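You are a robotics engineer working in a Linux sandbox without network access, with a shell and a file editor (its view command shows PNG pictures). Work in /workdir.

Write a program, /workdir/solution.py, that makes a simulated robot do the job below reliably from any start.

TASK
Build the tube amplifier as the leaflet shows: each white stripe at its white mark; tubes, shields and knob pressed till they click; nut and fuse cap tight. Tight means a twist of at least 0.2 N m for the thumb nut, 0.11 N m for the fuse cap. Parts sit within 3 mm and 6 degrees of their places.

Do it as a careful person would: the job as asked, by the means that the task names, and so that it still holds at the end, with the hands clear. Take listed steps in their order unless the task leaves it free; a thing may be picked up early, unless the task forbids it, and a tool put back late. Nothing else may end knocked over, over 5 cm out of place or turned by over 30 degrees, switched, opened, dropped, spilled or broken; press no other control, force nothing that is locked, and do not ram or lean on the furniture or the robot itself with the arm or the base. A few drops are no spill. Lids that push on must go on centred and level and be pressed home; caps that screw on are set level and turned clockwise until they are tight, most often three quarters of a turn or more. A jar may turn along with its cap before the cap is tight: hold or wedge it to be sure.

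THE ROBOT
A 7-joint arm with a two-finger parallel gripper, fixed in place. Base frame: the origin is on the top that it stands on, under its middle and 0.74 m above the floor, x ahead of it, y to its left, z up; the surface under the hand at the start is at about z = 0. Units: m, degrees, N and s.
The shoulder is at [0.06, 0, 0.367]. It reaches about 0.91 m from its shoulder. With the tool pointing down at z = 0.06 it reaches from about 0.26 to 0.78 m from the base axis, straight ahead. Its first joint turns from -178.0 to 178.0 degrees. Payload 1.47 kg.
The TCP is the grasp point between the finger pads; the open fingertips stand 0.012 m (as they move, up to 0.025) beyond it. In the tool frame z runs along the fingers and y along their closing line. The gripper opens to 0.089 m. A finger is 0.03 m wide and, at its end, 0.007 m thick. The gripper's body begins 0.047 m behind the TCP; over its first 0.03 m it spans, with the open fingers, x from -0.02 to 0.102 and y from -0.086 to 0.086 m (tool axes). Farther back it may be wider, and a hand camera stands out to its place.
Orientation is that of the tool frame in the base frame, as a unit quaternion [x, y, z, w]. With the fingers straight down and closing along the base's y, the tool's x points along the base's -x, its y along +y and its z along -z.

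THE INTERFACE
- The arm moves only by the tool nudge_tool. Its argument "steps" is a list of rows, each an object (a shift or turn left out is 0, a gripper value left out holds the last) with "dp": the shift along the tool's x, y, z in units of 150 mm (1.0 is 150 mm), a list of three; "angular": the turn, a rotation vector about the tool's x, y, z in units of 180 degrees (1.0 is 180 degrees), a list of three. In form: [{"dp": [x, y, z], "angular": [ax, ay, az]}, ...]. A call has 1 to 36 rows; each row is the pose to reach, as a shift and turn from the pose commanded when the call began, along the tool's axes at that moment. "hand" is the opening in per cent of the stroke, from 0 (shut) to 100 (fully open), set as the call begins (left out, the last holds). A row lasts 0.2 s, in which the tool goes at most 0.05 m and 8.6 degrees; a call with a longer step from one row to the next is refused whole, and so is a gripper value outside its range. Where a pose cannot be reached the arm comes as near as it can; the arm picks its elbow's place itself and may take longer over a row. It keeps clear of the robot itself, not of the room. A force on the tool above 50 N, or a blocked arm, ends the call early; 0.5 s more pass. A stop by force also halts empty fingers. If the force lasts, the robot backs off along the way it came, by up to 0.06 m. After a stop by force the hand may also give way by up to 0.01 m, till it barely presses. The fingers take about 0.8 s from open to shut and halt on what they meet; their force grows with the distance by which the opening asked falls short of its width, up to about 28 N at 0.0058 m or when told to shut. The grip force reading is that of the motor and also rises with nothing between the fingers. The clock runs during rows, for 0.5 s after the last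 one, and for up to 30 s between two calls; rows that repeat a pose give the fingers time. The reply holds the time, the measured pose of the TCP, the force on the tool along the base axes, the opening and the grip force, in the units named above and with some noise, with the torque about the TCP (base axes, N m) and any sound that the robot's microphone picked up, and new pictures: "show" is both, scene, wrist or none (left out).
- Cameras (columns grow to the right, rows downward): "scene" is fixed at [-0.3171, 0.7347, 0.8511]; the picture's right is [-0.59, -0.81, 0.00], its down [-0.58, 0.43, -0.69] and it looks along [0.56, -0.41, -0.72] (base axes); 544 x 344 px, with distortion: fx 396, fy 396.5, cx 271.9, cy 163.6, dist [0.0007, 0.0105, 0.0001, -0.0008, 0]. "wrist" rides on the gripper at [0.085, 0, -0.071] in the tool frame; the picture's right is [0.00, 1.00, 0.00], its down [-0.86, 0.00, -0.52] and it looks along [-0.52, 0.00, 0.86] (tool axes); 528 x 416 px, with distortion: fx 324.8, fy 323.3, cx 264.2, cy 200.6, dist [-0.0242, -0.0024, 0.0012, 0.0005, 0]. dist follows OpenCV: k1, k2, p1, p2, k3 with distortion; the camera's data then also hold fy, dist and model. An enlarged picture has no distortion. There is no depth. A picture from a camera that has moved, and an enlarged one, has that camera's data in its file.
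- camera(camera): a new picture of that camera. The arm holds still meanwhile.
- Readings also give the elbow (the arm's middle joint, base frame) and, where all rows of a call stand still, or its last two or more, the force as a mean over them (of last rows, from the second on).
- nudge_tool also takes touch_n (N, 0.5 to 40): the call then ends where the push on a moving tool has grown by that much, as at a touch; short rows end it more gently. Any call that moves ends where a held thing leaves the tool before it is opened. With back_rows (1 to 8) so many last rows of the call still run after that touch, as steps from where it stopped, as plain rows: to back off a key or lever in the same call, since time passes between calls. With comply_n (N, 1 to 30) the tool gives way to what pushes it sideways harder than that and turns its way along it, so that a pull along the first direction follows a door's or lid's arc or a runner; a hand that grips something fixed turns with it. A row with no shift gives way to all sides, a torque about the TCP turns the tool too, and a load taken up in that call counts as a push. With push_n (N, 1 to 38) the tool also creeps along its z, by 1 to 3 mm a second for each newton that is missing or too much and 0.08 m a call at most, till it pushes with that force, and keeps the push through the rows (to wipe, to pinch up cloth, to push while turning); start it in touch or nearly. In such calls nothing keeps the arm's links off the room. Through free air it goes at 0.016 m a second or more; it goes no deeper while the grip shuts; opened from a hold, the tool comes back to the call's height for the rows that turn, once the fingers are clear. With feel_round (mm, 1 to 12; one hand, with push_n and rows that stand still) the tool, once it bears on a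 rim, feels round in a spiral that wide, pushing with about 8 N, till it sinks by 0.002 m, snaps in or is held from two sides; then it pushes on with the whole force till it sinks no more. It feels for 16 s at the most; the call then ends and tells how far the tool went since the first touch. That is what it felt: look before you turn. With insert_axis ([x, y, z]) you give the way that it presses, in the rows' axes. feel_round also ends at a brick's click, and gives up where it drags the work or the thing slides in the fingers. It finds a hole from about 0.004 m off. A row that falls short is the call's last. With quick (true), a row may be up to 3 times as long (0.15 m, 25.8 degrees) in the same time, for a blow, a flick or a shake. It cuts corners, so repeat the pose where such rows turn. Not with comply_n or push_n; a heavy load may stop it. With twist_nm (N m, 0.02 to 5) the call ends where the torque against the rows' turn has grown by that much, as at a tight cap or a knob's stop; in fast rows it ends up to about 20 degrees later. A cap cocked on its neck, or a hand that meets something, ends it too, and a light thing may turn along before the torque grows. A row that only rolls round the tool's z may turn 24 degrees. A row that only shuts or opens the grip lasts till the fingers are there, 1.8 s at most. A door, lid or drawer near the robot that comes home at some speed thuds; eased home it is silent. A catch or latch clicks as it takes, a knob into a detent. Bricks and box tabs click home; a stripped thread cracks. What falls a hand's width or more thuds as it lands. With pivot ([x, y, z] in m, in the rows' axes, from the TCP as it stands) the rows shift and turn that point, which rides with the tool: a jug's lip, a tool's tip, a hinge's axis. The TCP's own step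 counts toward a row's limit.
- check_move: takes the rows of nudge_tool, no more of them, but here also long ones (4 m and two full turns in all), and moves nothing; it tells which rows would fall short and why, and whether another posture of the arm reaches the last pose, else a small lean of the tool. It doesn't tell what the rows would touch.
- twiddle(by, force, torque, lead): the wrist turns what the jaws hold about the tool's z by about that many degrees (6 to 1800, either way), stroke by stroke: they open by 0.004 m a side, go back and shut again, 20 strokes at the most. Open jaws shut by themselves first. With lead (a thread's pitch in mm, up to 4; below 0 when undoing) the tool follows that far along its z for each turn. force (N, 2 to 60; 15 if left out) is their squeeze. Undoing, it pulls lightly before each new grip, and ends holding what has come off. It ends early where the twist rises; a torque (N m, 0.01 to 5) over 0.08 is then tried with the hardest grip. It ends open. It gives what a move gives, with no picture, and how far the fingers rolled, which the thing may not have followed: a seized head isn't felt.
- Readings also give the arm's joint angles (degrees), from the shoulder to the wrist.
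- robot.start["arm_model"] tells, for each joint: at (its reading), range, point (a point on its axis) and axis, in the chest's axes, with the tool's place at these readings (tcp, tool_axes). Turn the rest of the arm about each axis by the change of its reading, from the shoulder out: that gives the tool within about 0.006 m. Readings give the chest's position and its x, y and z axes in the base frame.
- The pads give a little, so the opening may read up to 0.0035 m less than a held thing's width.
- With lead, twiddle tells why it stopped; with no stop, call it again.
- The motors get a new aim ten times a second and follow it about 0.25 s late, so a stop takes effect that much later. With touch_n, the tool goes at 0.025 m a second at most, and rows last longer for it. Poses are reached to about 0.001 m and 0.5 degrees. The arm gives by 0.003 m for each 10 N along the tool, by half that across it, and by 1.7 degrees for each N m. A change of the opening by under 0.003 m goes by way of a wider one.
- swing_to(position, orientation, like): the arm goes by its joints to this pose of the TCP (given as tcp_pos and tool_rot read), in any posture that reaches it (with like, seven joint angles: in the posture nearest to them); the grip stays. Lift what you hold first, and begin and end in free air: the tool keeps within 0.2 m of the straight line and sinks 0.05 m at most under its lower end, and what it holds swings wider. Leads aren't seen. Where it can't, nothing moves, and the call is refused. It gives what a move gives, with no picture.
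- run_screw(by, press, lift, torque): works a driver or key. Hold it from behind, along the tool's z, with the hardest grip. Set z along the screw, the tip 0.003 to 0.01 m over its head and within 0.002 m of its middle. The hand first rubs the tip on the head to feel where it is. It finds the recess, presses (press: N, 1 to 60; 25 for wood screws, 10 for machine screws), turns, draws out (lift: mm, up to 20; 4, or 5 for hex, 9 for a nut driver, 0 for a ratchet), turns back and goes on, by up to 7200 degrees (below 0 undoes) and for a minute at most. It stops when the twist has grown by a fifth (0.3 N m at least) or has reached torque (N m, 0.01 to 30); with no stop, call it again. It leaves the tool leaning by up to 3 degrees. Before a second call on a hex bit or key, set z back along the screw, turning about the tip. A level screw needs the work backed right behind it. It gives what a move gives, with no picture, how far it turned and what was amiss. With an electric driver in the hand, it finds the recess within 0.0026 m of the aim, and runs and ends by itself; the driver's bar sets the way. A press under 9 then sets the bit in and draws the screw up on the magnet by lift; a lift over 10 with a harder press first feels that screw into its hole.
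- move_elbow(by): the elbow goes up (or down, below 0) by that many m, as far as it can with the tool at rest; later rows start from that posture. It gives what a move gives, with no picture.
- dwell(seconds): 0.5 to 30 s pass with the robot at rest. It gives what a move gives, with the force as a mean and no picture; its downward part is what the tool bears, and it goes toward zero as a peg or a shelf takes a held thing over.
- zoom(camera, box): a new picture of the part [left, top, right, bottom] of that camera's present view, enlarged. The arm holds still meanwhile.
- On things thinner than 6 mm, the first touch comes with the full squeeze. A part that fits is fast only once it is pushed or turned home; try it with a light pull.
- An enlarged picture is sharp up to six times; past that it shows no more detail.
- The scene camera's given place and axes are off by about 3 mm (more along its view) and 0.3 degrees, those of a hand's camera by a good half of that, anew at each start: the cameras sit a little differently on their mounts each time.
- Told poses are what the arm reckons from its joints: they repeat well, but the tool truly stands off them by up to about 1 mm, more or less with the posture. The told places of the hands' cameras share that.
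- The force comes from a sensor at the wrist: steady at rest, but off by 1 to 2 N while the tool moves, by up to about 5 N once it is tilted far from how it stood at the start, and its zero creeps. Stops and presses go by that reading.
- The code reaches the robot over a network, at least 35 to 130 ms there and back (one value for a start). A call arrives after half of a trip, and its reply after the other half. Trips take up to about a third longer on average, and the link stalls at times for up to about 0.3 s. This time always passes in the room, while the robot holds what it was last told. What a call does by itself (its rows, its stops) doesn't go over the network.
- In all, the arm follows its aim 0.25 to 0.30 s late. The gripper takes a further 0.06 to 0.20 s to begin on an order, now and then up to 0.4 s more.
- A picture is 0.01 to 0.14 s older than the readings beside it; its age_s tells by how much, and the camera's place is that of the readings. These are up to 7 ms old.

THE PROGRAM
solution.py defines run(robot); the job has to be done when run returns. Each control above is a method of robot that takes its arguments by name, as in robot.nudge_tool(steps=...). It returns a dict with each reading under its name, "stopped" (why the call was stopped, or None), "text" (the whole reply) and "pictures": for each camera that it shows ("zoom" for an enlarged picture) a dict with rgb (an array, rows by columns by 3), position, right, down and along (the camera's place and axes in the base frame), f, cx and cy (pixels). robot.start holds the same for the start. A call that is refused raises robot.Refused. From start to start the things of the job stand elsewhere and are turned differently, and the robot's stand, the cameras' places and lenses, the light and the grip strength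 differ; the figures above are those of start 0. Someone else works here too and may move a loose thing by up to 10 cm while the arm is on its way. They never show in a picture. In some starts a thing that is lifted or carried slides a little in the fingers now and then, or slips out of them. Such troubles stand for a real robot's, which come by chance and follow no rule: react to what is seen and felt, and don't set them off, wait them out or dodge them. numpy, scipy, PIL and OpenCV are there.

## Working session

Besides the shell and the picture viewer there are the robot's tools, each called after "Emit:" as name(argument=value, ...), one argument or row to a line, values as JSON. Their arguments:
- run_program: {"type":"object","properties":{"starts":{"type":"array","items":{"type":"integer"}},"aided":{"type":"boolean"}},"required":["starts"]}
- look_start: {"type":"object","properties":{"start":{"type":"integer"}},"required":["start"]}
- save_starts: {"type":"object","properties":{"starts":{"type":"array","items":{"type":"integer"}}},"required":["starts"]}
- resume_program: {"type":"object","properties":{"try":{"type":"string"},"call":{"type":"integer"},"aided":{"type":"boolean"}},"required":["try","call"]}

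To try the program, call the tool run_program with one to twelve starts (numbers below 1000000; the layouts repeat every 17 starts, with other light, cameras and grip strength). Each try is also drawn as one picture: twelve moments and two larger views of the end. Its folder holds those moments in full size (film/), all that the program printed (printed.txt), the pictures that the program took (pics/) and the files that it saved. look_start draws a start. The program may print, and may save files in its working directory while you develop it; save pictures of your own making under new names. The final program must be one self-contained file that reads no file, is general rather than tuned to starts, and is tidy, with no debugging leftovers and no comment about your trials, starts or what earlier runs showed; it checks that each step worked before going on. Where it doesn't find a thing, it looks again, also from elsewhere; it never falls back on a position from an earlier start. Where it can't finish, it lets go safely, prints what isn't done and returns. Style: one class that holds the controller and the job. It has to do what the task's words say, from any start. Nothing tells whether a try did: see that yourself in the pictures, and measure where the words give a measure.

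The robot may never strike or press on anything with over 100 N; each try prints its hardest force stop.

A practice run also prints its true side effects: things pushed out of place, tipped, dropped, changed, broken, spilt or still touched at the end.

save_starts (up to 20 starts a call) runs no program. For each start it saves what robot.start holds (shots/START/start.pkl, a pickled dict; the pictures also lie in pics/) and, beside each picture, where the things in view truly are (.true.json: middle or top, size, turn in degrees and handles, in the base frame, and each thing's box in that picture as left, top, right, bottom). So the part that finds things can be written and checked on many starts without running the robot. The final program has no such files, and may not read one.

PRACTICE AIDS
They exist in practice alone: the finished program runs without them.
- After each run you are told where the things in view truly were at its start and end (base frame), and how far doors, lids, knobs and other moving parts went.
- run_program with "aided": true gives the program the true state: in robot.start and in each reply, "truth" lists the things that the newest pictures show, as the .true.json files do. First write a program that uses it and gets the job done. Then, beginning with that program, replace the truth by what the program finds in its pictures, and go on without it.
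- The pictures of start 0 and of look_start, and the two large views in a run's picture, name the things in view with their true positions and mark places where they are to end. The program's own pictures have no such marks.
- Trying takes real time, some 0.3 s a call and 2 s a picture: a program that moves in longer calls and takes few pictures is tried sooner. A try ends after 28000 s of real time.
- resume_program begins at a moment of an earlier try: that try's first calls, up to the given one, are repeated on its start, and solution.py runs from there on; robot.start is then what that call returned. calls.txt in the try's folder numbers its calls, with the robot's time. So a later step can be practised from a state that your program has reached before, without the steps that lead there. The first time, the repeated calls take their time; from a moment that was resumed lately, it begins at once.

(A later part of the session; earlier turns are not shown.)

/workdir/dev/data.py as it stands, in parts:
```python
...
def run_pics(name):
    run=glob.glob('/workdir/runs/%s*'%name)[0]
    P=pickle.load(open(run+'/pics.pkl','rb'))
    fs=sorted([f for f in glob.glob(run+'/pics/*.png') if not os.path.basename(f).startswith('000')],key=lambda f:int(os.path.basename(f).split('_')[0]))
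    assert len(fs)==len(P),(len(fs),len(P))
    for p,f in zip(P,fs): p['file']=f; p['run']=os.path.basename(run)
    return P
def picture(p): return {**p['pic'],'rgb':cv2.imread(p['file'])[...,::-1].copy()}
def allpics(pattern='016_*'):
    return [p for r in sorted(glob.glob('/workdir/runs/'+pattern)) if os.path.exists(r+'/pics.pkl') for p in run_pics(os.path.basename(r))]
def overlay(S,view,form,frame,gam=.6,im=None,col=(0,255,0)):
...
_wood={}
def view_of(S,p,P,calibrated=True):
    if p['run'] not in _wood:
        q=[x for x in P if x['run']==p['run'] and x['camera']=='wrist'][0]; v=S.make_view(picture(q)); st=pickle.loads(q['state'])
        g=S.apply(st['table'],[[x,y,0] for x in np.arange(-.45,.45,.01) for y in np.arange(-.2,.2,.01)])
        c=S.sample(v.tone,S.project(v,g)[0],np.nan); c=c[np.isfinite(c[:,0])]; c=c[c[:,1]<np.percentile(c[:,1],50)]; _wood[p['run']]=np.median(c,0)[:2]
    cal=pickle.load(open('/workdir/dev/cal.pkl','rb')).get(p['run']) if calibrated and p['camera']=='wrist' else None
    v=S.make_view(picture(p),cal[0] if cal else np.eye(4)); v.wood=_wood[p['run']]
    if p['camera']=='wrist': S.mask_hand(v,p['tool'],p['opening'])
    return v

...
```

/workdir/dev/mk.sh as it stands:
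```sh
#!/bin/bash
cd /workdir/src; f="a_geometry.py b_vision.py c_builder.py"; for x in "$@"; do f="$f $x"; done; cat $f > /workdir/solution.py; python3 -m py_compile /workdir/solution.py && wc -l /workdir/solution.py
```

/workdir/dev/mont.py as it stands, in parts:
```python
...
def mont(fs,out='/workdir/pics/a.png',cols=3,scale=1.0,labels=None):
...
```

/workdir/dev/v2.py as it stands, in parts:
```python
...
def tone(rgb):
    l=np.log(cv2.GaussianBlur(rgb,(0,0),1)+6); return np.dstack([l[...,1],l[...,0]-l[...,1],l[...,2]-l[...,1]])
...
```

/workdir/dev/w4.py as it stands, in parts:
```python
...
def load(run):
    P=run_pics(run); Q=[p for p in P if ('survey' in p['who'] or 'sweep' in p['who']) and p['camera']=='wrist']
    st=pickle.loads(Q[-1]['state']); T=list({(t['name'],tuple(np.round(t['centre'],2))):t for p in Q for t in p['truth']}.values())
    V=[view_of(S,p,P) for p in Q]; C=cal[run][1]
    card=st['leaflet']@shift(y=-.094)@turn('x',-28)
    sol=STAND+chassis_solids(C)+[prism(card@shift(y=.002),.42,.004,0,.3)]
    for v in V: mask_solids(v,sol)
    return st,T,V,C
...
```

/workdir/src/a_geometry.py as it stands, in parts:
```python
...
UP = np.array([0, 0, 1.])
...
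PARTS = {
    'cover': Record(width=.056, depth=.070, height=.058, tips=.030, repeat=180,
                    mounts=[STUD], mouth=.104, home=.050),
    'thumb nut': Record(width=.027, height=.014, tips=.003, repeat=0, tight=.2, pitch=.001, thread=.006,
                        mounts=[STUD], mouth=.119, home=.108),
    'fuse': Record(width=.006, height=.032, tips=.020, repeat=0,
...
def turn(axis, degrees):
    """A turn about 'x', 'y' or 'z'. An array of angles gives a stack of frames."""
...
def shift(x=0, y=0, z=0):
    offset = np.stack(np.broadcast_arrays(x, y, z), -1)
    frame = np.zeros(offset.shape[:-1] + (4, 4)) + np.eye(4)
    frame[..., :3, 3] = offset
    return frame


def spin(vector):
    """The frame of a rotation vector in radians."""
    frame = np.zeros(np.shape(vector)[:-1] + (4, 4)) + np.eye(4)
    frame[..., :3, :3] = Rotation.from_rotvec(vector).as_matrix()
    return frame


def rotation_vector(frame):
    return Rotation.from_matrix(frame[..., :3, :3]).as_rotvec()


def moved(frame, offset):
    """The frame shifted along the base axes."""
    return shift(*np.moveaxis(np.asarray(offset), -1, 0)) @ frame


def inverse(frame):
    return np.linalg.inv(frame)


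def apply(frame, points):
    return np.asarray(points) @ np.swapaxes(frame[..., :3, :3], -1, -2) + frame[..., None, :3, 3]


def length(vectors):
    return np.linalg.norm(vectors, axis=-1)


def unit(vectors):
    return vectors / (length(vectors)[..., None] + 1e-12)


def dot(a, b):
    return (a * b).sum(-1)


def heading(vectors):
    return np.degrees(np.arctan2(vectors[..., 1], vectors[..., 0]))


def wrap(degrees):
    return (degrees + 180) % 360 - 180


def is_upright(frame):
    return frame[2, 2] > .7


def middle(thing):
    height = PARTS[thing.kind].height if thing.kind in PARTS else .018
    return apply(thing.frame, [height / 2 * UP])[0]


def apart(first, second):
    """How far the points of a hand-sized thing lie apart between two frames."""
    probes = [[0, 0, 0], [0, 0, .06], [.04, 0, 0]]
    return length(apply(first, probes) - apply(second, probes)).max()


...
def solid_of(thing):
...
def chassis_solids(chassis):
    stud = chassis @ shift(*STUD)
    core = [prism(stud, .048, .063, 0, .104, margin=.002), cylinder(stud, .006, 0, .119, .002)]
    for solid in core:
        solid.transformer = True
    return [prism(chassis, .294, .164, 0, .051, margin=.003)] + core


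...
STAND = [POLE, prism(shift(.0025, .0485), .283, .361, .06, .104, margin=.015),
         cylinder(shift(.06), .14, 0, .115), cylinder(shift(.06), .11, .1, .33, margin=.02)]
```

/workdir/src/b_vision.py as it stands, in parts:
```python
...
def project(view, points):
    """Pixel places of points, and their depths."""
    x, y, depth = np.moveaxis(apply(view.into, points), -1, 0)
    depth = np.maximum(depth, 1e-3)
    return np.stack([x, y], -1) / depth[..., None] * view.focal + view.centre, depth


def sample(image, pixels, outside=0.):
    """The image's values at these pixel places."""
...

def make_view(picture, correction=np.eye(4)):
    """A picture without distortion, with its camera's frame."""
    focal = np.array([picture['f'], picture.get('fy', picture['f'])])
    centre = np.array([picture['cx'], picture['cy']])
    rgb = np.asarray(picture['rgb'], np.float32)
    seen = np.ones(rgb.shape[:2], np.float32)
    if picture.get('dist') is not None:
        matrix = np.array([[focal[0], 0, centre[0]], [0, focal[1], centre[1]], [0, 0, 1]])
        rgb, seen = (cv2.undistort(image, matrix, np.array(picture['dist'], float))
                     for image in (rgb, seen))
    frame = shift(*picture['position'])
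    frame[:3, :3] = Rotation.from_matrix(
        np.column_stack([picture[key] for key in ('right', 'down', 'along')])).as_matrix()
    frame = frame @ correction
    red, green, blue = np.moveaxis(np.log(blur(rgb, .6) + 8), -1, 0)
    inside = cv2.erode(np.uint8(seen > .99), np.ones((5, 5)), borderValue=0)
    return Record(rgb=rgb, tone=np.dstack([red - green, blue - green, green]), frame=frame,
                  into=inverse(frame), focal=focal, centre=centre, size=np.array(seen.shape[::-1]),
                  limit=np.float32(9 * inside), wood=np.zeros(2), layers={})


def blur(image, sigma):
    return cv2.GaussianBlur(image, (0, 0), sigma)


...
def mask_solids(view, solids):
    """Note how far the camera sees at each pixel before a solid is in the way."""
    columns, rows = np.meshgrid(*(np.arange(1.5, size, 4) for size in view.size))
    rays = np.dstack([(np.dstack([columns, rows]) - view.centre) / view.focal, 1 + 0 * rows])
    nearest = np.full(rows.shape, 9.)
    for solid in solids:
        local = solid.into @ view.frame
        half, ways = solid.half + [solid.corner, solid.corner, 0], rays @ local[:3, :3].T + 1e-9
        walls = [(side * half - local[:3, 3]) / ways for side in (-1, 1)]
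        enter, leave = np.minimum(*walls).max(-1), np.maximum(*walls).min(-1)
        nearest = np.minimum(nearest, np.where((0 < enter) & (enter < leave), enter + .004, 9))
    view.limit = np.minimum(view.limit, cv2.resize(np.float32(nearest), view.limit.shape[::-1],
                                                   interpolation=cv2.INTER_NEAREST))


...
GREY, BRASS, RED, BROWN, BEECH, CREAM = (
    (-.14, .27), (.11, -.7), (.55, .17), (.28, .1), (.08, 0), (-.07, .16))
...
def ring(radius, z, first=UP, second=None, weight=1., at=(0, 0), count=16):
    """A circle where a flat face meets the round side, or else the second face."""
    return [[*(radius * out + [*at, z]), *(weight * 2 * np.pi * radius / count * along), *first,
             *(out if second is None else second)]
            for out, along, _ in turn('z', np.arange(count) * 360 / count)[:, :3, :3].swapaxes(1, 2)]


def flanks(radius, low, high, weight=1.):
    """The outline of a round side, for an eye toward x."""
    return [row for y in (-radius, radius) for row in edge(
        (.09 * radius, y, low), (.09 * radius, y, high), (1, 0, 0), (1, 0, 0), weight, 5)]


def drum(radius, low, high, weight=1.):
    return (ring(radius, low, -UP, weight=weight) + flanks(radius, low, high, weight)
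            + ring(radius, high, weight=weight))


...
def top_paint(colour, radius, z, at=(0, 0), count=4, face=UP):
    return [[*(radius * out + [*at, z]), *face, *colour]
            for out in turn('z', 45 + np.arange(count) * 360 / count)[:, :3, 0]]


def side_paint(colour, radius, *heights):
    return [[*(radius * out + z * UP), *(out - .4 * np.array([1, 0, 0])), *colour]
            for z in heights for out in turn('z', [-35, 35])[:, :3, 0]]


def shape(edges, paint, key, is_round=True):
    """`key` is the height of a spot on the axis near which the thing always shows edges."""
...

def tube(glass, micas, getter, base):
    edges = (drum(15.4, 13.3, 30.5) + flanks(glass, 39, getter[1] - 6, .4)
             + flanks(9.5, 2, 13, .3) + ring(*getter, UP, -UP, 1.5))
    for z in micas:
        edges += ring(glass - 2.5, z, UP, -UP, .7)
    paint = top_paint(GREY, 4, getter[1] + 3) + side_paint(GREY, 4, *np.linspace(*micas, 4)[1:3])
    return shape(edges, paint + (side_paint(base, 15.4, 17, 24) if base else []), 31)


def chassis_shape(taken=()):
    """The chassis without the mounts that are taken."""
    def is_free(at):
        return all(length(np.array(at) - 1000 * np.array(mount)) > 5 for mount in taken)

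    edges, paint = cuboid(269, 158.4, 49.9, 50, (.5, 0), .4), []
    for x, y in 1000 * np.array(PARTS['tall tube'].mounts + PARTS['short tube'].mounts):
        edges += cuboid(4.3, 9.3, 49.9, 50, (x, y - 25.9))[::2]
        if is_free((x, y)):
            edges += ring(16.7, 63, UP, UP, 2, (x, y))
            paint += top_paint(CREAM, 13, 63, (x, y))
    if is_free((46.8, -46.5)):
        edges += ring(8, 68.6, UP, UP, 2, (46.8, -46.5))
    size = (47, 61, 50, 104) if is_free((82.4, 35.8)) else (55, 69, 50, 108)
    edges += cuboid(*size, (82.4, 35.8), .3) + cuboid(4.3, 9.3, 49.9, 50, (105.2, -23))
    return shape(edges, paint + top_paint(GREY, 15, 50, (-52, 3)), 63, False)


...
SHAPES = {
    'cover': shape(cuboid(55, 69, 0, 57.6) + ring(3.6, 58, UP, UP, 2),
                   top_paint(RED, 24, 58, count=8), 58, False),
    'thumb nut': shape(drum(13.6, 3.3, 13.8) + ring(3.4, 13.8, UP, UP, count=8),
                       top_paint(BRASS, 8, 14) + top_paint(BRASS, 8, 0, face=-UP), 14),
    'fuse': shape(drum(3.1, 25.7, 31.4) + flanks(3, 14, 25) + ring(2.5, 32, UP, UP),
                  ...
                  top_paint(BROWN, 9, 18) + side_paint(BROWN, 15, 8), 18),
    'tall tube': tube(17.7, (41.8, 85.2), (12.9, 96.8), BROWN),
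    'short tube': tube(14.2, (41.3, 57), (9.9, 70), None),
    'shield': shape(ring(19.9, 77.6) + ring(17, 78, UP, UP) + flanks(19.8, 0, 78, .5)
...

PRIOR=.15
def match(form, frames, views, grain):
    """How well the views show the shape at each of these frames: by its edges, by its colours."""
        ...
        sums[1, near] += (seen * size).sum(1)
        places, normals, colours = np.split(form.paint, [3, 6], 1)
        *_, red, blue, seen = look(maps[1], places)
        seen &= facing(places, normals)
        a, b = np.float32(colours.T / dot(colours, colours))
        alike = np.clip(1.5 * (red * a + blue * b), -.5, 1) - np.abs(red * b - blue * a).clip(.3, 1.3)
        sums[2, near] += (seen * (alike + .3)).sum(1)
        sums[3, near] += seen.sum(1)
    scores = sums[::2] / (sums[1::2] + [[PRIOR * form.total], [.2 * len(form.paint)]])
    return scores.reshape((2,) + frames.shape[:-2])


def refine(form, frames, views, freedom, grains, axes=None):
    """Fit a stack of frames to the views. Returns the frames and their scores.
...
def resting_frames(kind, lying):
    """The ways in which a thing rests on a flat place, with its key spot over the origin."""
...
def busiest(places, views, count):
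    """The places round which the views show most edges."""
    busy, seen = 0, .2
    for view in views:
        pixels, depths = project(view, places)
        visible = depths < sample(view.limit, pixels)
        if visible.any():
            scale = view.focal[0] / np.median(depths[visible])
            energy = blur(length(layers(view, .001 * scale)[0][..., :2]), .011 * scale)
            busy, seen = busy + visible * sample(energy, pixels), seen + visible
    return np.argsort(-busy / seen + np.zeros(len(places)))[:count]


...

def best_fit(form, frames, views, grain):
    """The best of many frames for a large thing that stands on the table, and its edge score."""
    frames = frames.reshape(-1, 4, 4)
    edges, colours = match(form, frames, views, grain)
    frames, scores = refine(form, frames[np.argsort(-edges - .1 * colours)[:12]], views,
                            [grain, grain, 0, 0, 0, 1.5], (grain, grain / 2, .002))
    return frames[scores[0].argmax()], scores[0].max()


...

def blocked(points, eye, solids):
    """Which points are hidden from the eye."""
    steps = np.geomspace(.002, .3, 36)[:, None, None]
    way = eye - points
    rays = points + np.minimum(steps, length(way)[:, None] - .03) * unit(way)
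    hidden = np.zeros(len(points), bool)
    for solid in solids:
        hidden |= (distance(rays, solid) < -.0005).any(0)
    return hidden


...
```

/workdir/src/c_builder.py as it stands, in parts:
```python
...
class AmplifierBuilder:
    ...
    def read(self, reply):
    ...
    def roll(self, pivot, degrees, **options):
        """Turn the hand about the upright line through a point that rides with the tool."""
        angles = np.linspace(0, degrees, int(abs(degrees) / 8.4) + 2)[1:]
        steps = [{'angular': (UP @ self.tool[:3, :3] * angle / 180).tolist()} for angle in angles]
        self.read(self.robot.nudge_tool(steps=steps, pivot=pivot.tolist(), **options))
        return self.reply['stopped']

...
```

```bash
cd /workdir && python3 - <<'EOF'
p='/workdir/src/b_vision.py'; s=open(p).read()
a=s.index("def make_view("); b=s.index("def blur(")
s=s[:a]+'''def make_view(picture, correction=np.eye(4), wood=(0, 0)):
    """A picture without distortion, with its camera's frame. `wood` is the table's colour."""
    focal = np.array([picture['f'], picture.get('fy', picture['f'])])
    centre = np.array([picture['cx'], picture['cy']]) - .5
    rgb = np.asarray(picture['rgb'], np.float32)
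    seen = np.ones(rgb.shape[:2], np.float32)
    if picture.get('dist') is not None:
        matrix = np.array([[focal[0], 0, centre[0]], [0, focal[1], centre[1]], [0, 0, 1]])
        rgb, seen = (cv2.undistort(image, matrix, np.array(picture['dist'], float))
                     for image in (rgb, seen))
    frame = shift(*picture['position'])
    frame[:3, :3] = Rotation.from_matrix(
        np.column_stack([picture[key] for key in ('right', 'down', 'along')])).as_matrix()
    frame = frame @ correction
    red, green, blue = np.moveaxis(np.log(blur(rgb, .6) + 8), -1, 0)
    inside = cv2.erode(np.uint8(seen > .99), np.ones((5, 5)), borderValue=0)
    return Record(rgb=rgb, tone=np.dstack([red - green, blue - green, green]), frame=frame,
                  into=inverse(frame), focal=focal, centre=centre, size=np.array(seen.shape[::-1]),
                  limit=np.float32(9 * inside), wood=wood, layers={})


def sees(view, points):
    """Which points the view shows."""
    pixels, depths = project(view, points)
    return (.01 < depths) & (depths < sample(view.limit, pixels))


'''+s[b:]
s=s.replace("""    view.limit = np.minimum(view.limit, cv2.resize(np.float32(nearest), view.limit.shape[::-1],
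                                                   interpolation=cv2.INTER_NEAREST))
""","""    nearest = cv2.resize(np.float32(nearest), view.limit.shape[::-1], interpolation=cv2.INTER_NEAREST)
    return Record(**{**vars(view), 'limit': np.minimum(view.limit, nearest), 'layers': {}})
""")
s=s.replace('''"""Note how far the camera sees at each pixel before a solid is in the way."""''','''"""The view with a note, at each pixel, of how far it sees before a solid is in the way."""''')
s=s.replace("""        pixels, depths = project(view, places)
        visible = depths < sample(view.limit, pixels)
""","""        (pixels, depths), visible = project(view, places), sees(view, places)
""")
s=s.replace("PRIOR=.15\n","").replace("PRIOR * form.total",".4 * form.total")
a=s.index("def tube("); b=s.index("def chassis_shape")
s=s[:a]+'''def tube(glass, plate, micas, getter, base):
    edges = (drum(15.4, 13.3, 30.5) + flanks(glass, 39, getter[1] - 6, .4) + flanks(plate, *micas, .7)
             + flanks(9.5, 2, 13, .3) + ring(*getter, UP, -UP, 1.3))
    for z in micas:
        edges += ring(glass - 2.5, z, UP, -UP, .6)
    paint = top_paint(GREY, 4, getter[1] + 3) + side_paint(GREY, 4, *np.linspace(*micas, 4)[1:3])
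    return shape(edges, paint + side_paint(base, 15.4, 17, 24), 31)


'''+s[b:]
s=s.replace("tube(17.7, (41.8, 85.2), (12.9, 96.8), BROWN)","tube(17.7, 9.5, (41.8, 85.2), (12.9, 96.8), BROWN)").replace("tube(14.2, (41.3, 57), (9.9, 70), None)","tube(14.2, 6, (41.3, 57), (9.9, 70), GREY)")
s=s.replace("def blocked(points",'''def camera_correction(views, chassis):
    """How the hand camera truly sits on its mount, from views of the chassis at rest.

    Returns that as a frame in the camera's told axes, and the frame of the chassis.
    """
    rows = [np.c_[np.zeros((6, 2)), np.diag([1 / .002] * 3 + [1 / .003] * 3), np.zeros(6)]]
    spot, yaws = shift(-.05, 0, .06), []
    for view in views:
        if not sees(view, apply(chassis @ spot, [(-.04, 0, 0), (.04, 0, 0), (0, .04, 0)])).all():
            continue
        (frame,), (edges, _) = refine(SHAPES['chassis'], chassis[None], [view],
                                      [.004, .004, .002, 0, 0, 1], (.003, .0015, .0007, .0004))
        if edges > .5:
            seen, axes = (view.into @ frame @ spot)[:3, 3], view.into[:3, :3]
            weight = (np.eye(3) - .75 * np.outer(unit(seen), unit(seen))) / (.001 * seen[2])
            rows.append(weight @ np.c_[axes[:, :2], -np.eye(3), np.cross(np.eye(3), seen),
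                                       axes @ ((frame - chassis) @ spot)[:3, 3]])
            yaws.append(heading((inverse(chassis) @ frame)[:3, 0]))
    if len(yaws) < 3:
        raise RuntimeError('the chassis is not seen well enough')
    rows = np.vstack(rows)
    fit = np.linalg.lstsq(rows[:, :-1], rows[:, -1], rcond=None)[0]
    return (shift(*fit[2:5]) @ spin(fit[5:]),
            shift(*fit[:2]) @ chassis @ spot @ turn('z', np.median(yaws)) @ inverse(spot))


def blocked(points''')
open(p,'w').write(s)
p='/workdir/dev/data.py'; s=open(p).read()
s=s.replace("v=S.make_view(picture(p),cal[0] if cal else np.eye(4)); v.wood=_wood[p['run']]","v=S.make_view(picture(p),cal[0] if cal else np.eye(4),_wood[p['run']])")
open(p,'w').write(s)
EOF
dev/mk.sh y_aided.py; cat > dev/cal.py <<'EOF'
import sys; sys.path[:0]=['/workdir','/workdir/dev']
from data import *; from solution import *; import solution as S, time
np.set_printoptions(precision=2,suppress=True,linewidth=200)
cal=pickle.load(open('dev/cal.pkl','rb'))
for run in sorted(os.path.basename(r) for a in sys.argv[1:] for r in glob.glob('runs/'+a)):
    P=run_pics(run); Q=[p for p in P if p['camera']=='wrist' and any(w in p['who'] for w in('survey','sweep','calib'))]
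    st=pickle.loads(Q[-1]['state']); t0=time.time()
    K,C=camera_correction([view_of(S,p,P,False) for p in Q],st['chassis']@shift(.002,-.002)); d=inverse(st['chassis'])@C
    print(run,K[:3,3]*1000,np.degrees(rotation_vector(K)),'chassis',d[:2,3]*1000,'%.2f'%heading(d[:3,0]),'vs old',(C-cal[run][1])[:2,3]*1000,'%.1fs'%(time.time()-t0)); cal[run]=(K,C)
pickle.dump(cal,open('dev/cal.pkl','wb'))
EOF
python3 dev/cal.py '019*' '020*' '016*'
```

```text
1425 /workdir/solution.py
016_start32 [ 2.07 -0.33  1.04] [ 0.13  0.04 -0.06] chassis [1.03 1.09] -0.19 vs old [-0.07  0.05] 1.2s
016_start37 [-0.64  0.67 -1.38] [ 0.   -0.12 -0.09] chassis [0.36 1.98] 0.48 vs old [0.03 0.06] 1.2s
016_start38 [ 1.48 -1.8  -0.53] [-0.06 -0.04 -0.03] chassis [ 0.23 -0.03] -0.21 vs old [0.   0.02] 1.1s
016_start39 [-0.26 -2.26  2.3 ] [ 0.02  0.03 -0.01] chassis [0.33 1.61] 0.32 vs old [0.06 0.05] 1.0s
016_start43 [-1.27 -0.85  0.67] [-0.09 -0.05 -0.03] chassis [-1.94 -1.45] 0.30 vs old [ 0.01 -0.03] 1.1s
016_start47 [-0.97 -1.08 -1.11] [ 0.17 -0.18  0.09] chassis [-0.78  2.78] 0.56 vs old [ 0.06 -0.13] 1.1s
019_start68 [-0.05 -0.92 -1.64] [-0.07 -0.03 -0.02] chassis [-1.32 -0.15] 0.28 vs old [ 0.06 -0.01] 1.2s
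019_start69 [-0.21  2.03 -3.65] [-0.    0.07 -0.02] chassis [-1.09 -0.58] -0.23 vs old [-0.04 -0.09] 1.4s
019_start70 [ 1.3   0.25 -1.94] [ 0.07 -0.08 -0.2 ] chassis [-0.35 -1.12] -0.33 vs old [-0.06  0.03] 1.3s
019_start71 [0.95 0.48 0.3 ] [0.06 0.23 0.  ] chassis [-0.55 -1.17] 0.48 vs old [0. 0.] 1.4s
019_start72 [-0.05 -1.14 -0.92] [-0.05 -0.04  0.19] chassis [ 0.41 -0.33] 0.18 vs old [-0.1  -0.13] 1.7s
019_start73 [-0.59  0.44  1.96] [ 0.01 -0.01 -0.07] chassis [-0.64 -1.36] 0.24 vs old [0.15 0.06] 1.4s
019_start74 [0.42 0.43 0.71] [-0.1  -0.09 -0.12] chassis [-1.71 -0.61] -0.09 vs old [0.07 0.03] 1.4s
019_start75 [1.01 0.8  1.08] [-0.01  0.08 -0.15] chassis [ 1.35 -0.37] -0.14 vs old [-0.1   0.14] 1.3s
019_start76 [-1.41  1.11  1.34] [-0.17 -0.01 -0.08] chassis [ 1.85 -0.39] 0.15 vs old [-0.1   0.03] 1.5s
020_start77 [-1.83  0.39  1.76] [ 0.27  0.03 -0.13] chassis [ 0.94 -1.48] 0.30 vs old [0.04 0.03] 1.4s
020_start78 [-0.52  1.76  0.27] [-0.04  0.29 -0.18] chassis [ 0.29 -0.76] 0.05 vs old [0.15 0.01] 1.6s
020_start79 [-0.31 -1.88 -1.8 ] [0.02 0.02 0.04] chassis [0.6  1.97] 0.19 vs old [ 0.1  -0.06] 1.3s
020_start80 [ 0.77 -0.89 -0.14] [0.09 0.1  0.06] chassis [-0.5   0.26] 0.06 vs old [-0.02  0.07] 1.3s
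020_start81 [-1.12  1.16  0.88] [-0.02  0.01  0.  ] chassis [ 1.17 -0.23] 0.37 vs old [-0.05 -0.07] 1.4s
020_start82 [-1.12  0.54 -1.25] [ 0.02  0.23 -0.34] chassis [-1.32 -1.02] 0.09 vs old [ 0.04 -0.05] 1.4s
020_start83 [ 1.11 -1.47  0.75] [ 0.17 -0.18  0.03] chassis [1.54 0.11] 0.06 vs old [ 0.07 -0.11] 1.2s
020_start84 [-1.02  2.48 -0.87] [-0.11  0.04  0.13] chassis [0.91 1.16] -0.18 vs old [-0.02 -0.03] 1.4s
```

```bash
cd /workdir && python3 - <<'EOF'
p='/workdir/src/b_vision.py'; s=open(p).read()
s=s.replace("def best_fit(",'''def find_stripe(thing, views):
    """The turn about its axis that brings the thing's x to its white stripe, and the contrast."""
    yaws = np.arange(360.)
    outward = turn('z', yaws)[:, None, :3, 0]
    if thing.kind == 'knob':
        places, normals = outward * np.linspace(.008, .013, 6)[:, None] + .018 * UP, UP
    else:
        places, normals = outward * .0156 + np.linspace(.017, .029, 6)[:, None] * UP, outward
    places, normals = apply(thing.frame, places), normals @ thing.frame[:3, :3].T
    total, weight = 0, .3
    for view in views:
        light = sample(view.tone[..., 2], project(view, places)[0])
        light = np.mean([np.roll(light, step, 0) for step in range(-4, 5)], 0)
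        facing = dot(unit(view.frame[:3, 3] - places), normals)
        facing = np.clip(facing - .1, 0, 1) * sees(view, places)
        facing = np.minimum(np.roll(facing, 14, 0), np.roll(facing, -14, 0))
        beside = np.maximum(np.roll(light, 17, 0), np.roll(light, -17, 0))
        total, weight = total + (facing * (light - beside)).sum(1), weight + facing.sum(1)
    contrast = np.roll(total / weight, 180 - np.argmax(total / weight))
    peak = np.maximum(contrast - contrast.max() / 2, 0)[165:196]
    yaw = np.argmax(total / weight) + np.average(np.arange(-15, 16), weights=peak + 1e-9)
    return yaw, contrast.max(), np.r_[contrast[:150], contrast[210:]].max()


def best_fit(''')
open(p,'w').write(s)
EOF
dev/mk.sh y_aided.py; cat > dev/w11.py <<'EOF'
import sys; sys.path[:0]=['/workdir','/workdir/dev']
from data import *; import mont; from solution import *; import solution as S, itertools, collections
np.set_printoptions(precision=2,suppress=True,linewidth=200)
P=allpics(sys.argv[1]); out=[]; rnd=np.random.default_rng(1); res=[]
def groups(P):
  Q=[p for p in P if 'inspect' in p['who']]; G=[]
  for p in Q:
    v=view_of(S,p,P); st=pickle.loads(p['state']); c=[t for t in st['loose'] if t.kind==p['subject']]
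    part=min(c,key=lambda t:length(project(v,[middle(t)])[0][0]-v.size/2))
    v=mask_solids(v,STAND+chassis_solids(st['chassis'])+[solid_of(t) for t in st['loose'] if t is not part])
    if G and G[-1][0]==p['run'] and G[-1][1].kind==part.kind and length(middle(G[-1][1])-middle(part))<.01: G[-1][2].append(v)
    else:
        if G: yield G.pop()
        G.append((p['run'],part,[v]))
  yield G.pop()
if __name__=='__main__':
  for run,part,V in groups(P):
    k=part.kind; ly=not is_upright(part.frame); F0=moved(part.frame,[*rnd.normal(size=2)*.0015,0])
    starts=np.array([F0,F0@shift(z=PARTS[k].height)@turn('x',180)]) if ly else F0[None]
    free=[.002,.002,0,0,0,2*(ly or k=='cover')]
    F,sc=refine(SHAPES[k],starts,V,free,(.002,.001,.0005,.0004)); i=sc[0].argmax(); F=F[i]; sc=sc[:,i]
    singles=[refine(SHAPES[k],moved(F,[.001,-.001,0])[None],[v],free,(.0015,.0007,.0004)) for v in V]
    dev=max(apart(f[0],F) for f,_ in singles)*1000
    empty=refine(SHAPES[k],moved(F,[[.018,0,0],[0,.018,0],[-.018,0,0],[0,-.018,0]]),V,free,(.002,.001))[1][0].max()
    r=dict(run=run[-2:],k=k,ly=ly,sc=sc,dev=dev,worst=min(s[0,0] for _,s in singles),empty=empty,n=len(V))
    if len(V)>1:
        F5,_=refine(SHAPES[k],F[None],V,[.001,.001,.001,1,1,1],(.001,.0005,.0004)); r['free']=(length(middle(Record(kind=k,frame=F5[0]))-middle(Record(kind=k,frame=F)))*1000,np.degrees(np.arccos(min(1,F5[0][:3,2]@F[:3,2]))))
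    if hasattr(PARTS[k],'mark') and not ly:
        y,c,c2=find_stripe(Record(kind=k,frame=F),V); r['stripe']=(wrap(y),c,c2)
        r['each']=[find_stripe(Record(kind=k,frame=F),[v])[:2] for v in V]
    res.append(r)
  pickle.dump(res,open('dev/x/close_%s.pkl'%sys.argv[1][:3],'wb'))
EOF
cat > dev/w12.py <<'EOF'
import pickle,numpy as np
np.set_printoptions(precision=2,suppress=True,linewidth=220)
R=pickle.load(open('dev/x/close_019.pkl','rb'))+pickle.load(open('dev/x/close_020.pkl','rb'))
for key in sorted({(r['k'],r['ly']) for r in R}):
    Q=[r for r in R if (r['k'],r['ly'])==key]; g=lambda f:np.array([f(r) for r in Q]); pc=lambda a:np.percentile(a,[0,10,50,90,100])
    print(key,len(Q),'edge',pc(g(lambda r:r['sc'][0]))[:3],'col',pc(g(lambda r:r['sc'][1]))[:3],'single',pc(g(lambda r:r['worst']))[:3],'off',pc(g(lambda r:r['empty']))[2:],'dev',pc(g(lambda r:r['dev']))[2:], 'free',np.percentile([r['free'] for r in Q if 'free' in r] or [(0,0)],[50,100],0).T.ravel())
    if 'stripe' in Q[0]:
        print('   stripe err',g(lambda r:r['stripe'][0]).round(1)); print('   contrast',g(lambda r:r['stripe'][1]).round(2)); print('   second',g(lambda r:r['stripe'][2]).round(2))
EOF
export OMP_NUM_THREADS=1; python3 dev/w11.py '019*' & python3 dev/w11.py '020*'; wait; python3 dev/w12.py
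```

```text
1449 /workdir/solution.py
('cover', False) 17 edge [0.1  0.55 0.58] col [0.39 0.79 0.83] single [0.1  0.55 0.58] off [0.48 0.56 0.59] dev [0.01 0.03 0.12] free [0. 0. 0. 0.]
('fuse', False) 17 edge [0.32 0.42 0.5 ] col [0.66 0.72 0.88] single [0.38 0.39 0.4 ] off [0.11 0.17 0.18] dev [0.28 1.15 1.99] free [0.44 4.15 0.62 1.1 ]
('fuse cap', False) 16 edge [0.54 0.54 0.56] col [0.76 0.83 0.83] single [0.54 0.54 0.56] off [0.47 0.58 0.61] dev [0.   0.01 0.01] free [0. 0. 0. 0.]
('knob', False) 17 edge [0.44 0.47 0.51] col [0.3  0.36 0.58] single [0.44 0.47 0.51] off [0.51 0.54 0.56] dev [0.01 0.04 0.08] free [0. 0. 0. 0.]
   stripe err [-0.1 -1.5  1.   1.3 -1.   1.4 -0.4 -2.   1.8  1.8 -2.  -0.7 -1.3 -0.2 -1.5 -1.6 -2.4]
   contrast [1.54 1.2  1.26 1.19 1.1  1.13 1.27 1.24 1.07 1.22 1.05 1.18 1.46 1.28 1.35 1.14 0.8 ]
   second [0.03 0.   0.02 0.02 0.01 0.02 0.02 0.01 0.   0.05 0.03 0.02 0.   0.   0.   0.01 0.09]
('shield', False) 34 edge [0.46 0.48 0.53] col [0.66 0.74 0.83] single [0.46 0.48 0.53] off [0.53 0.59 0.62] dev [0.   0.01 0.03] free [0. 0. 0. 0.]
('short tube', False) 31 edge [0.43 0.45 0.47] col [0.39 0.56 0.63] single [0.28 0.3  0.34] off [0.46 0.5  0.52] dev [0.46 0.8  1.35] free [0.41 0.71 0.2  0.5 ]
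   stripe err [-0.8 -1.2 -0.2 -1.7  0.3 -0.1 -2.6 -1.4  0.   1.3 -0.1  0.3  1.  -0.5  0.5  0.6 -0.1  0.2  1.3  0.6 -0.6  0.8 -0.4  0.8 -0.1  0.7  0.1  0.2  0.2 -1.3 -0.2]
   contrast [1.27 0.48 1.15 0.43 0.7  1.12 0.1  0.66 0.   1.28 1.38 1.13 0.67 1.23 0.92 0.52 0.4  0.81 1.4  1.1  1.19 0.47 1.34 0.06 1.23 0.91 0.43 0.53 0.98 0.87 1.26]
   second [0.   0.   0.   0.   0.   0.   0.   0.01 0.   0.   0.05 0.   0.   0.   0.   0.   0.   0.05 0.   0.   0.   0.   0.   0.   0.   0.   0.03 0.02 0.   0.   0.  ]
('short tube', True) 3 edge [0.04 0.08 0.24] col [0.32 0.35 0.48] single [0.03 0.06 0.18] off [0.13 0.31 0.35] dev [1.22 5.37 6.41] free [0.86 1.78 1.92 4.95]
('tall tube', False) 10 edge [0.35 0.39 0.41] col [0.63 0.63 0.69] single [0.28 0.28 0.31] off [0.41 0.44 0.45] dev [1.17 1.66 1.68] free [0.96 1.53 0.17 0.39]
   stripe err [-1.4 -1.2 -0.8 -0.1 -1.1  0.   0.8  1.1 64.   2.1]
   contrast [1.01 1.15 1.01 1.17 0.77 1.   1.1  0.51 0.03 0.24]
   second [0.   0.   0.02 0.   0.   0.01 0.   0.   0.01 0.  ]
('tall tube', True) 24 edge [0.28 0.31 0.38] col [0.55 0.56 0.65] single [0.2  0.24 0.29] off [0.28 0.4  0.42] dev [1.18 1.57 1.9 ] free [0.94 3.01 1.79 6.32]
('thumb nut', False) 17 edge [0.59 0.61 0.64] col [0.71 0.71 0.71] single [0.59 0.61 0.64] off [0.63 0.65 0.67] dev [0.   0.01 0.03] free [0. 0. 0. 0.]
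```

```bash
cd /workdir && cat > dev/w13.py <<'EOF'
import sys; sys.path[:0]=['/workdir','/workdir/dev']
from data import *; import mont; from solution import *; import solution as S
from w11 import groups
np.set_printoptions(precision=2,suppress=True,linewidth=200)
k=sys.argv[1]; P=[p for p in allpics('019*')+allpics('020*') if p['subject']==k or 'inspect' not in p['who']]
I=[]; out=[]
for run,part,V in groups(P):
    ly=not is_upright(part.frame); F0=part.frame
    if ly:
        h=heading(F0[:3,2]); c=middle(part); st=[]
        for hh in (h,h+180):
            f=turn('z',hh)@resting_frames(k,1)[0]; st.append(moved(f,(c-apply(f,[PARTS[k].height/2*UP])[0])*[1,1,0]))
        F,sc=refine(SHAPES[k],np.array(st),V,[.002,.002,0,0,0,2],(.002,.001)); F0=F[sc[0].argmax()]
    F,sc=refine(SHAPES[k],F0[None],V,[.001,.001,.001,1,1,1],(.001,.0005,.0004,.0003)); F=F[0]
    print(run[-2:],'lying' if ly else 'up z0 %.0f'%(part.frame[2,3]*1000),'foot z %.1f top z %.1f'%tuple(apply(F,[[0,0,0],PARTS[k].height*UP])[:,2]*1000),'tilt %.1f'%np.degrees(np.arccos(F[2,2])),sc[:,0])
    I.append((ly,F,V))
    if ly and k[0]=='s': out+=[overlay(S,v,SHAPES[k],F) for v in V]
if out: mont.mont(out,cols=3)
def scan(name,f,vals):
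    for ly in (0,1):
        s=[np.mean([match(shape(f(v),top_paint(GREY,4,4),31),F[None],V,.0003)[0,0] for l,F,V in I if l==ly]) for v in vals]
        print(name,'lying' if ly else 'up   ',vals[int(np.argmax(s))],np.array(s))
A=lambda c,w=1.5,st=.3: np.round(np.arange(c-w,c+w+.01,st),1).tolist()
g,pl,mi,ge={'tall tube':(17.7,9.5,(41.8,85.2),(12.9,96.8)),'short tube':(14.2,6,(41.3,57),(9.9,70))}[k]
scan('base r',lambda r:flanks(r,14,30),A(15.4)); scan('base lo',lambda z:ring(15.4,z,-UP),A(13.3)); scan('base hi',lambda z:ring(15.4,z),A(30.5))
scan('glass',lambda r:flanks(r,42,ge[1]-8),A(g)); scan('plate',lambda r:flanks(r,*mi),A(pl,4,.8))
for m in mi: scan('mica z',lambda z:ring(g-2.5,z,UP,-UP),A(m)); scan('mica r',lambda r:ring(r,m,UP,-UP),A(g-2.5))
scan('getter z',lambda z:ring(ge[0],z,UP,-UP),A(ge[1])); scan('getter r',lambda r:ring(r,ge[1],UP,-UP),A(ge[0]))
EOF
export OMP_NUM_THREADS=1; python3 dev/w13.py 'tall tube' > dev/x/o1.txt & python3 dev/w13.py 'short tube' > dev/x/o2.txt; wait; cat dev/x/o1.txt; grep -v "up z0 0" dev/x/o2.txt;  grep "up z0 0" dev/x/o2.txt | head -8
```

```text
68 up z0 5 foot z 4.4 top z 77.4 tilt 0.4 [0.49 0.73]
69 up z0 5 foot z 4.5 top z 77.5 tilt 0.1 [0.49 0.53]
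72 up z0 5 foot z 4.4 top z 77.4 tilt 0.3 [0.51 0.62]
73 up z0 5 foot z 4.3 top z 77.3 tilt 0.5 [0.5 0.4]
74 up z0 5 foot z 4.6 top z 77.6 tilt 0.2 [0.49 0.72]
75 up z0 5 foot z 4.8 top z 77.8 tilt 0.2 [0.52 0.58]
76 lying foot z 14.5 top z 12.3 tilt 91.7 [0.33 0.49]
77 up z0 5 foot z 5.1 top z 78.1 tilt 0.1 [0.47 0.56]
78 lying foot z 19.5 top z 13.9 tilt 94.4 [0.05 0.26]
80 up z0 5 foot z 5.0 top z 78.0 tilt 0.3 [0.5 0.6]
81 lying foot z 14.8 top z 13.5 tilt 91.0 [0.36 0.48]
82 up z0 5 foot z 4.6 top z 77.6 tilt 0.2 [0.52 0.58]
base r up    15.1 [0.37 0.42 0.48 0.58 0.67 0.64 0.45 0.23 0.09 0.03 0.01]
base r lying 15.4 [0.15 0.22 0.28 0.32 0.36 0.36 0.29 0.22 0.15 0.08 0.03]
base lo up    13.9 [0.22 0.25 0.3  0.35 0.4  0.46 0.5  0.52 0.51 0.47 0.42]
base lo lying 13.3 [-0.14 -0.09 -0.03  0.05  0.14  0.18  0.16  0.12  0.1   0.1   0.1 ]
base hi up    29.6 [0.39 0.43 0.45 0.45 0.42 0.38 0.34 0.29 0.26 0.23 0.22]
base hi lying 30.2 [0.08 0.11 0.14 0.15 0.16 0.15 0.13 0.12 0.1  0.06 0.02]
glass up    13.9 [ 0.12  0.14  0.19  0.33  0.5   0.46  0.24  0.07 -0.   -0.02 -0.02]
glass lying 14.2 [ 0.32  0.35  0.34  0.35  0.46  0.52  0.36  0.14  0.04 -0.   -0.02]
plate up    10.0 [ 0.01  0.   -0.02 -0.03 -0.06 -0.06 -0.02  0.06  0.09  0.12  0.19]
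plate lying 6.0 [ 0.03  0.04 -0.02 -0.    0.05  0.08  0.04 -0.07 -0.02 -0.03 -0.03]
mica z up    41.0 [0.2  0.25 0.29 0.32 0.32 0.3  0.25 0.2  0.16 0.13 0.11]
mica z lying 41.3 [0.03 0.09 0.16 0.2  0.23 0.24 0.23 0.19 0.13 0.07 0.04]
mica r up    12.0 [0.05 0.06 0.06 0.08 0.17 0.3  0.35 0.25 0.13 0.06 0.05]
mica r lying 12.3 [0.06 0.1  0.15 0.2  0.23 0.24 0.26 0.27 0.26 0.24 0.19]
mica z up    56.4 [0.33 0.4  0.43 0.43 0.41 0.38 0.35 0.31 0.28 0.25 0.23]
mica z lying 56.4 [0.1  0.18 0.24 0.25 0.22 0.19 0.13 0.07 0.03 0.02 0.02]
mica r up    12.0 [0.08 0.08 0.1  0.16 0.27 0.38 0.41 0.34 0.22 0.11 0.05]
mica r lying 12.0 [0.13 0.14 0.15 0.17 0.18 0.19 0.19 0.18 0.17 0.15 0.13]
getter z up    70.0 [0.19 0.25 0.35 0.49 0.64 0.75 0.74 0.64 0.49 0.36 0.27]
getter z lying 70.0 [0.1  0.12 0.15 0.19 0.27 0.34 0.3  0.19 0.09 0.04 0.01]
getter r up    9.9 [0.04 0.08 0.18 0.39 0.66 0.75 0.56 0.3  0.14 0.08 0.04]
getter r lying 9.9 [0.13 0.16 0.21 0.27 0.32 0.34 0.32 0.27 0.22 0.17 0.12]
68 up z0 0 foot z -0.2 top z 72.8 tilt 0.1 [0.46 0.88]
69 up z0 0 foot z -0.6 top z 72.4 tilt 0.1 [0.44 0.7 ]
70 up z0 0 foot z -0.1 top z 72.9 tilt 0.1 [0.5  0.62]
70 up z0 0 foot z -0.1 top z 72.9 tilt 0.2 [0.46 0.61]
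71 up z0 0 foot z -0.5 top z 72.5 tilt 0.1 [0.49 0.63]
71 up z0 0 foot z -0.4 top z 72.6 tilt 0.3 [0.45 0.68]
72 up z0 0 foot z -0.4 top z 72.6 tilt 0.1 [0.47 0.52]
73 up z0 0 foot z -0.0 top z 73.0 tilt 0.3 [0.45 0.56]
```

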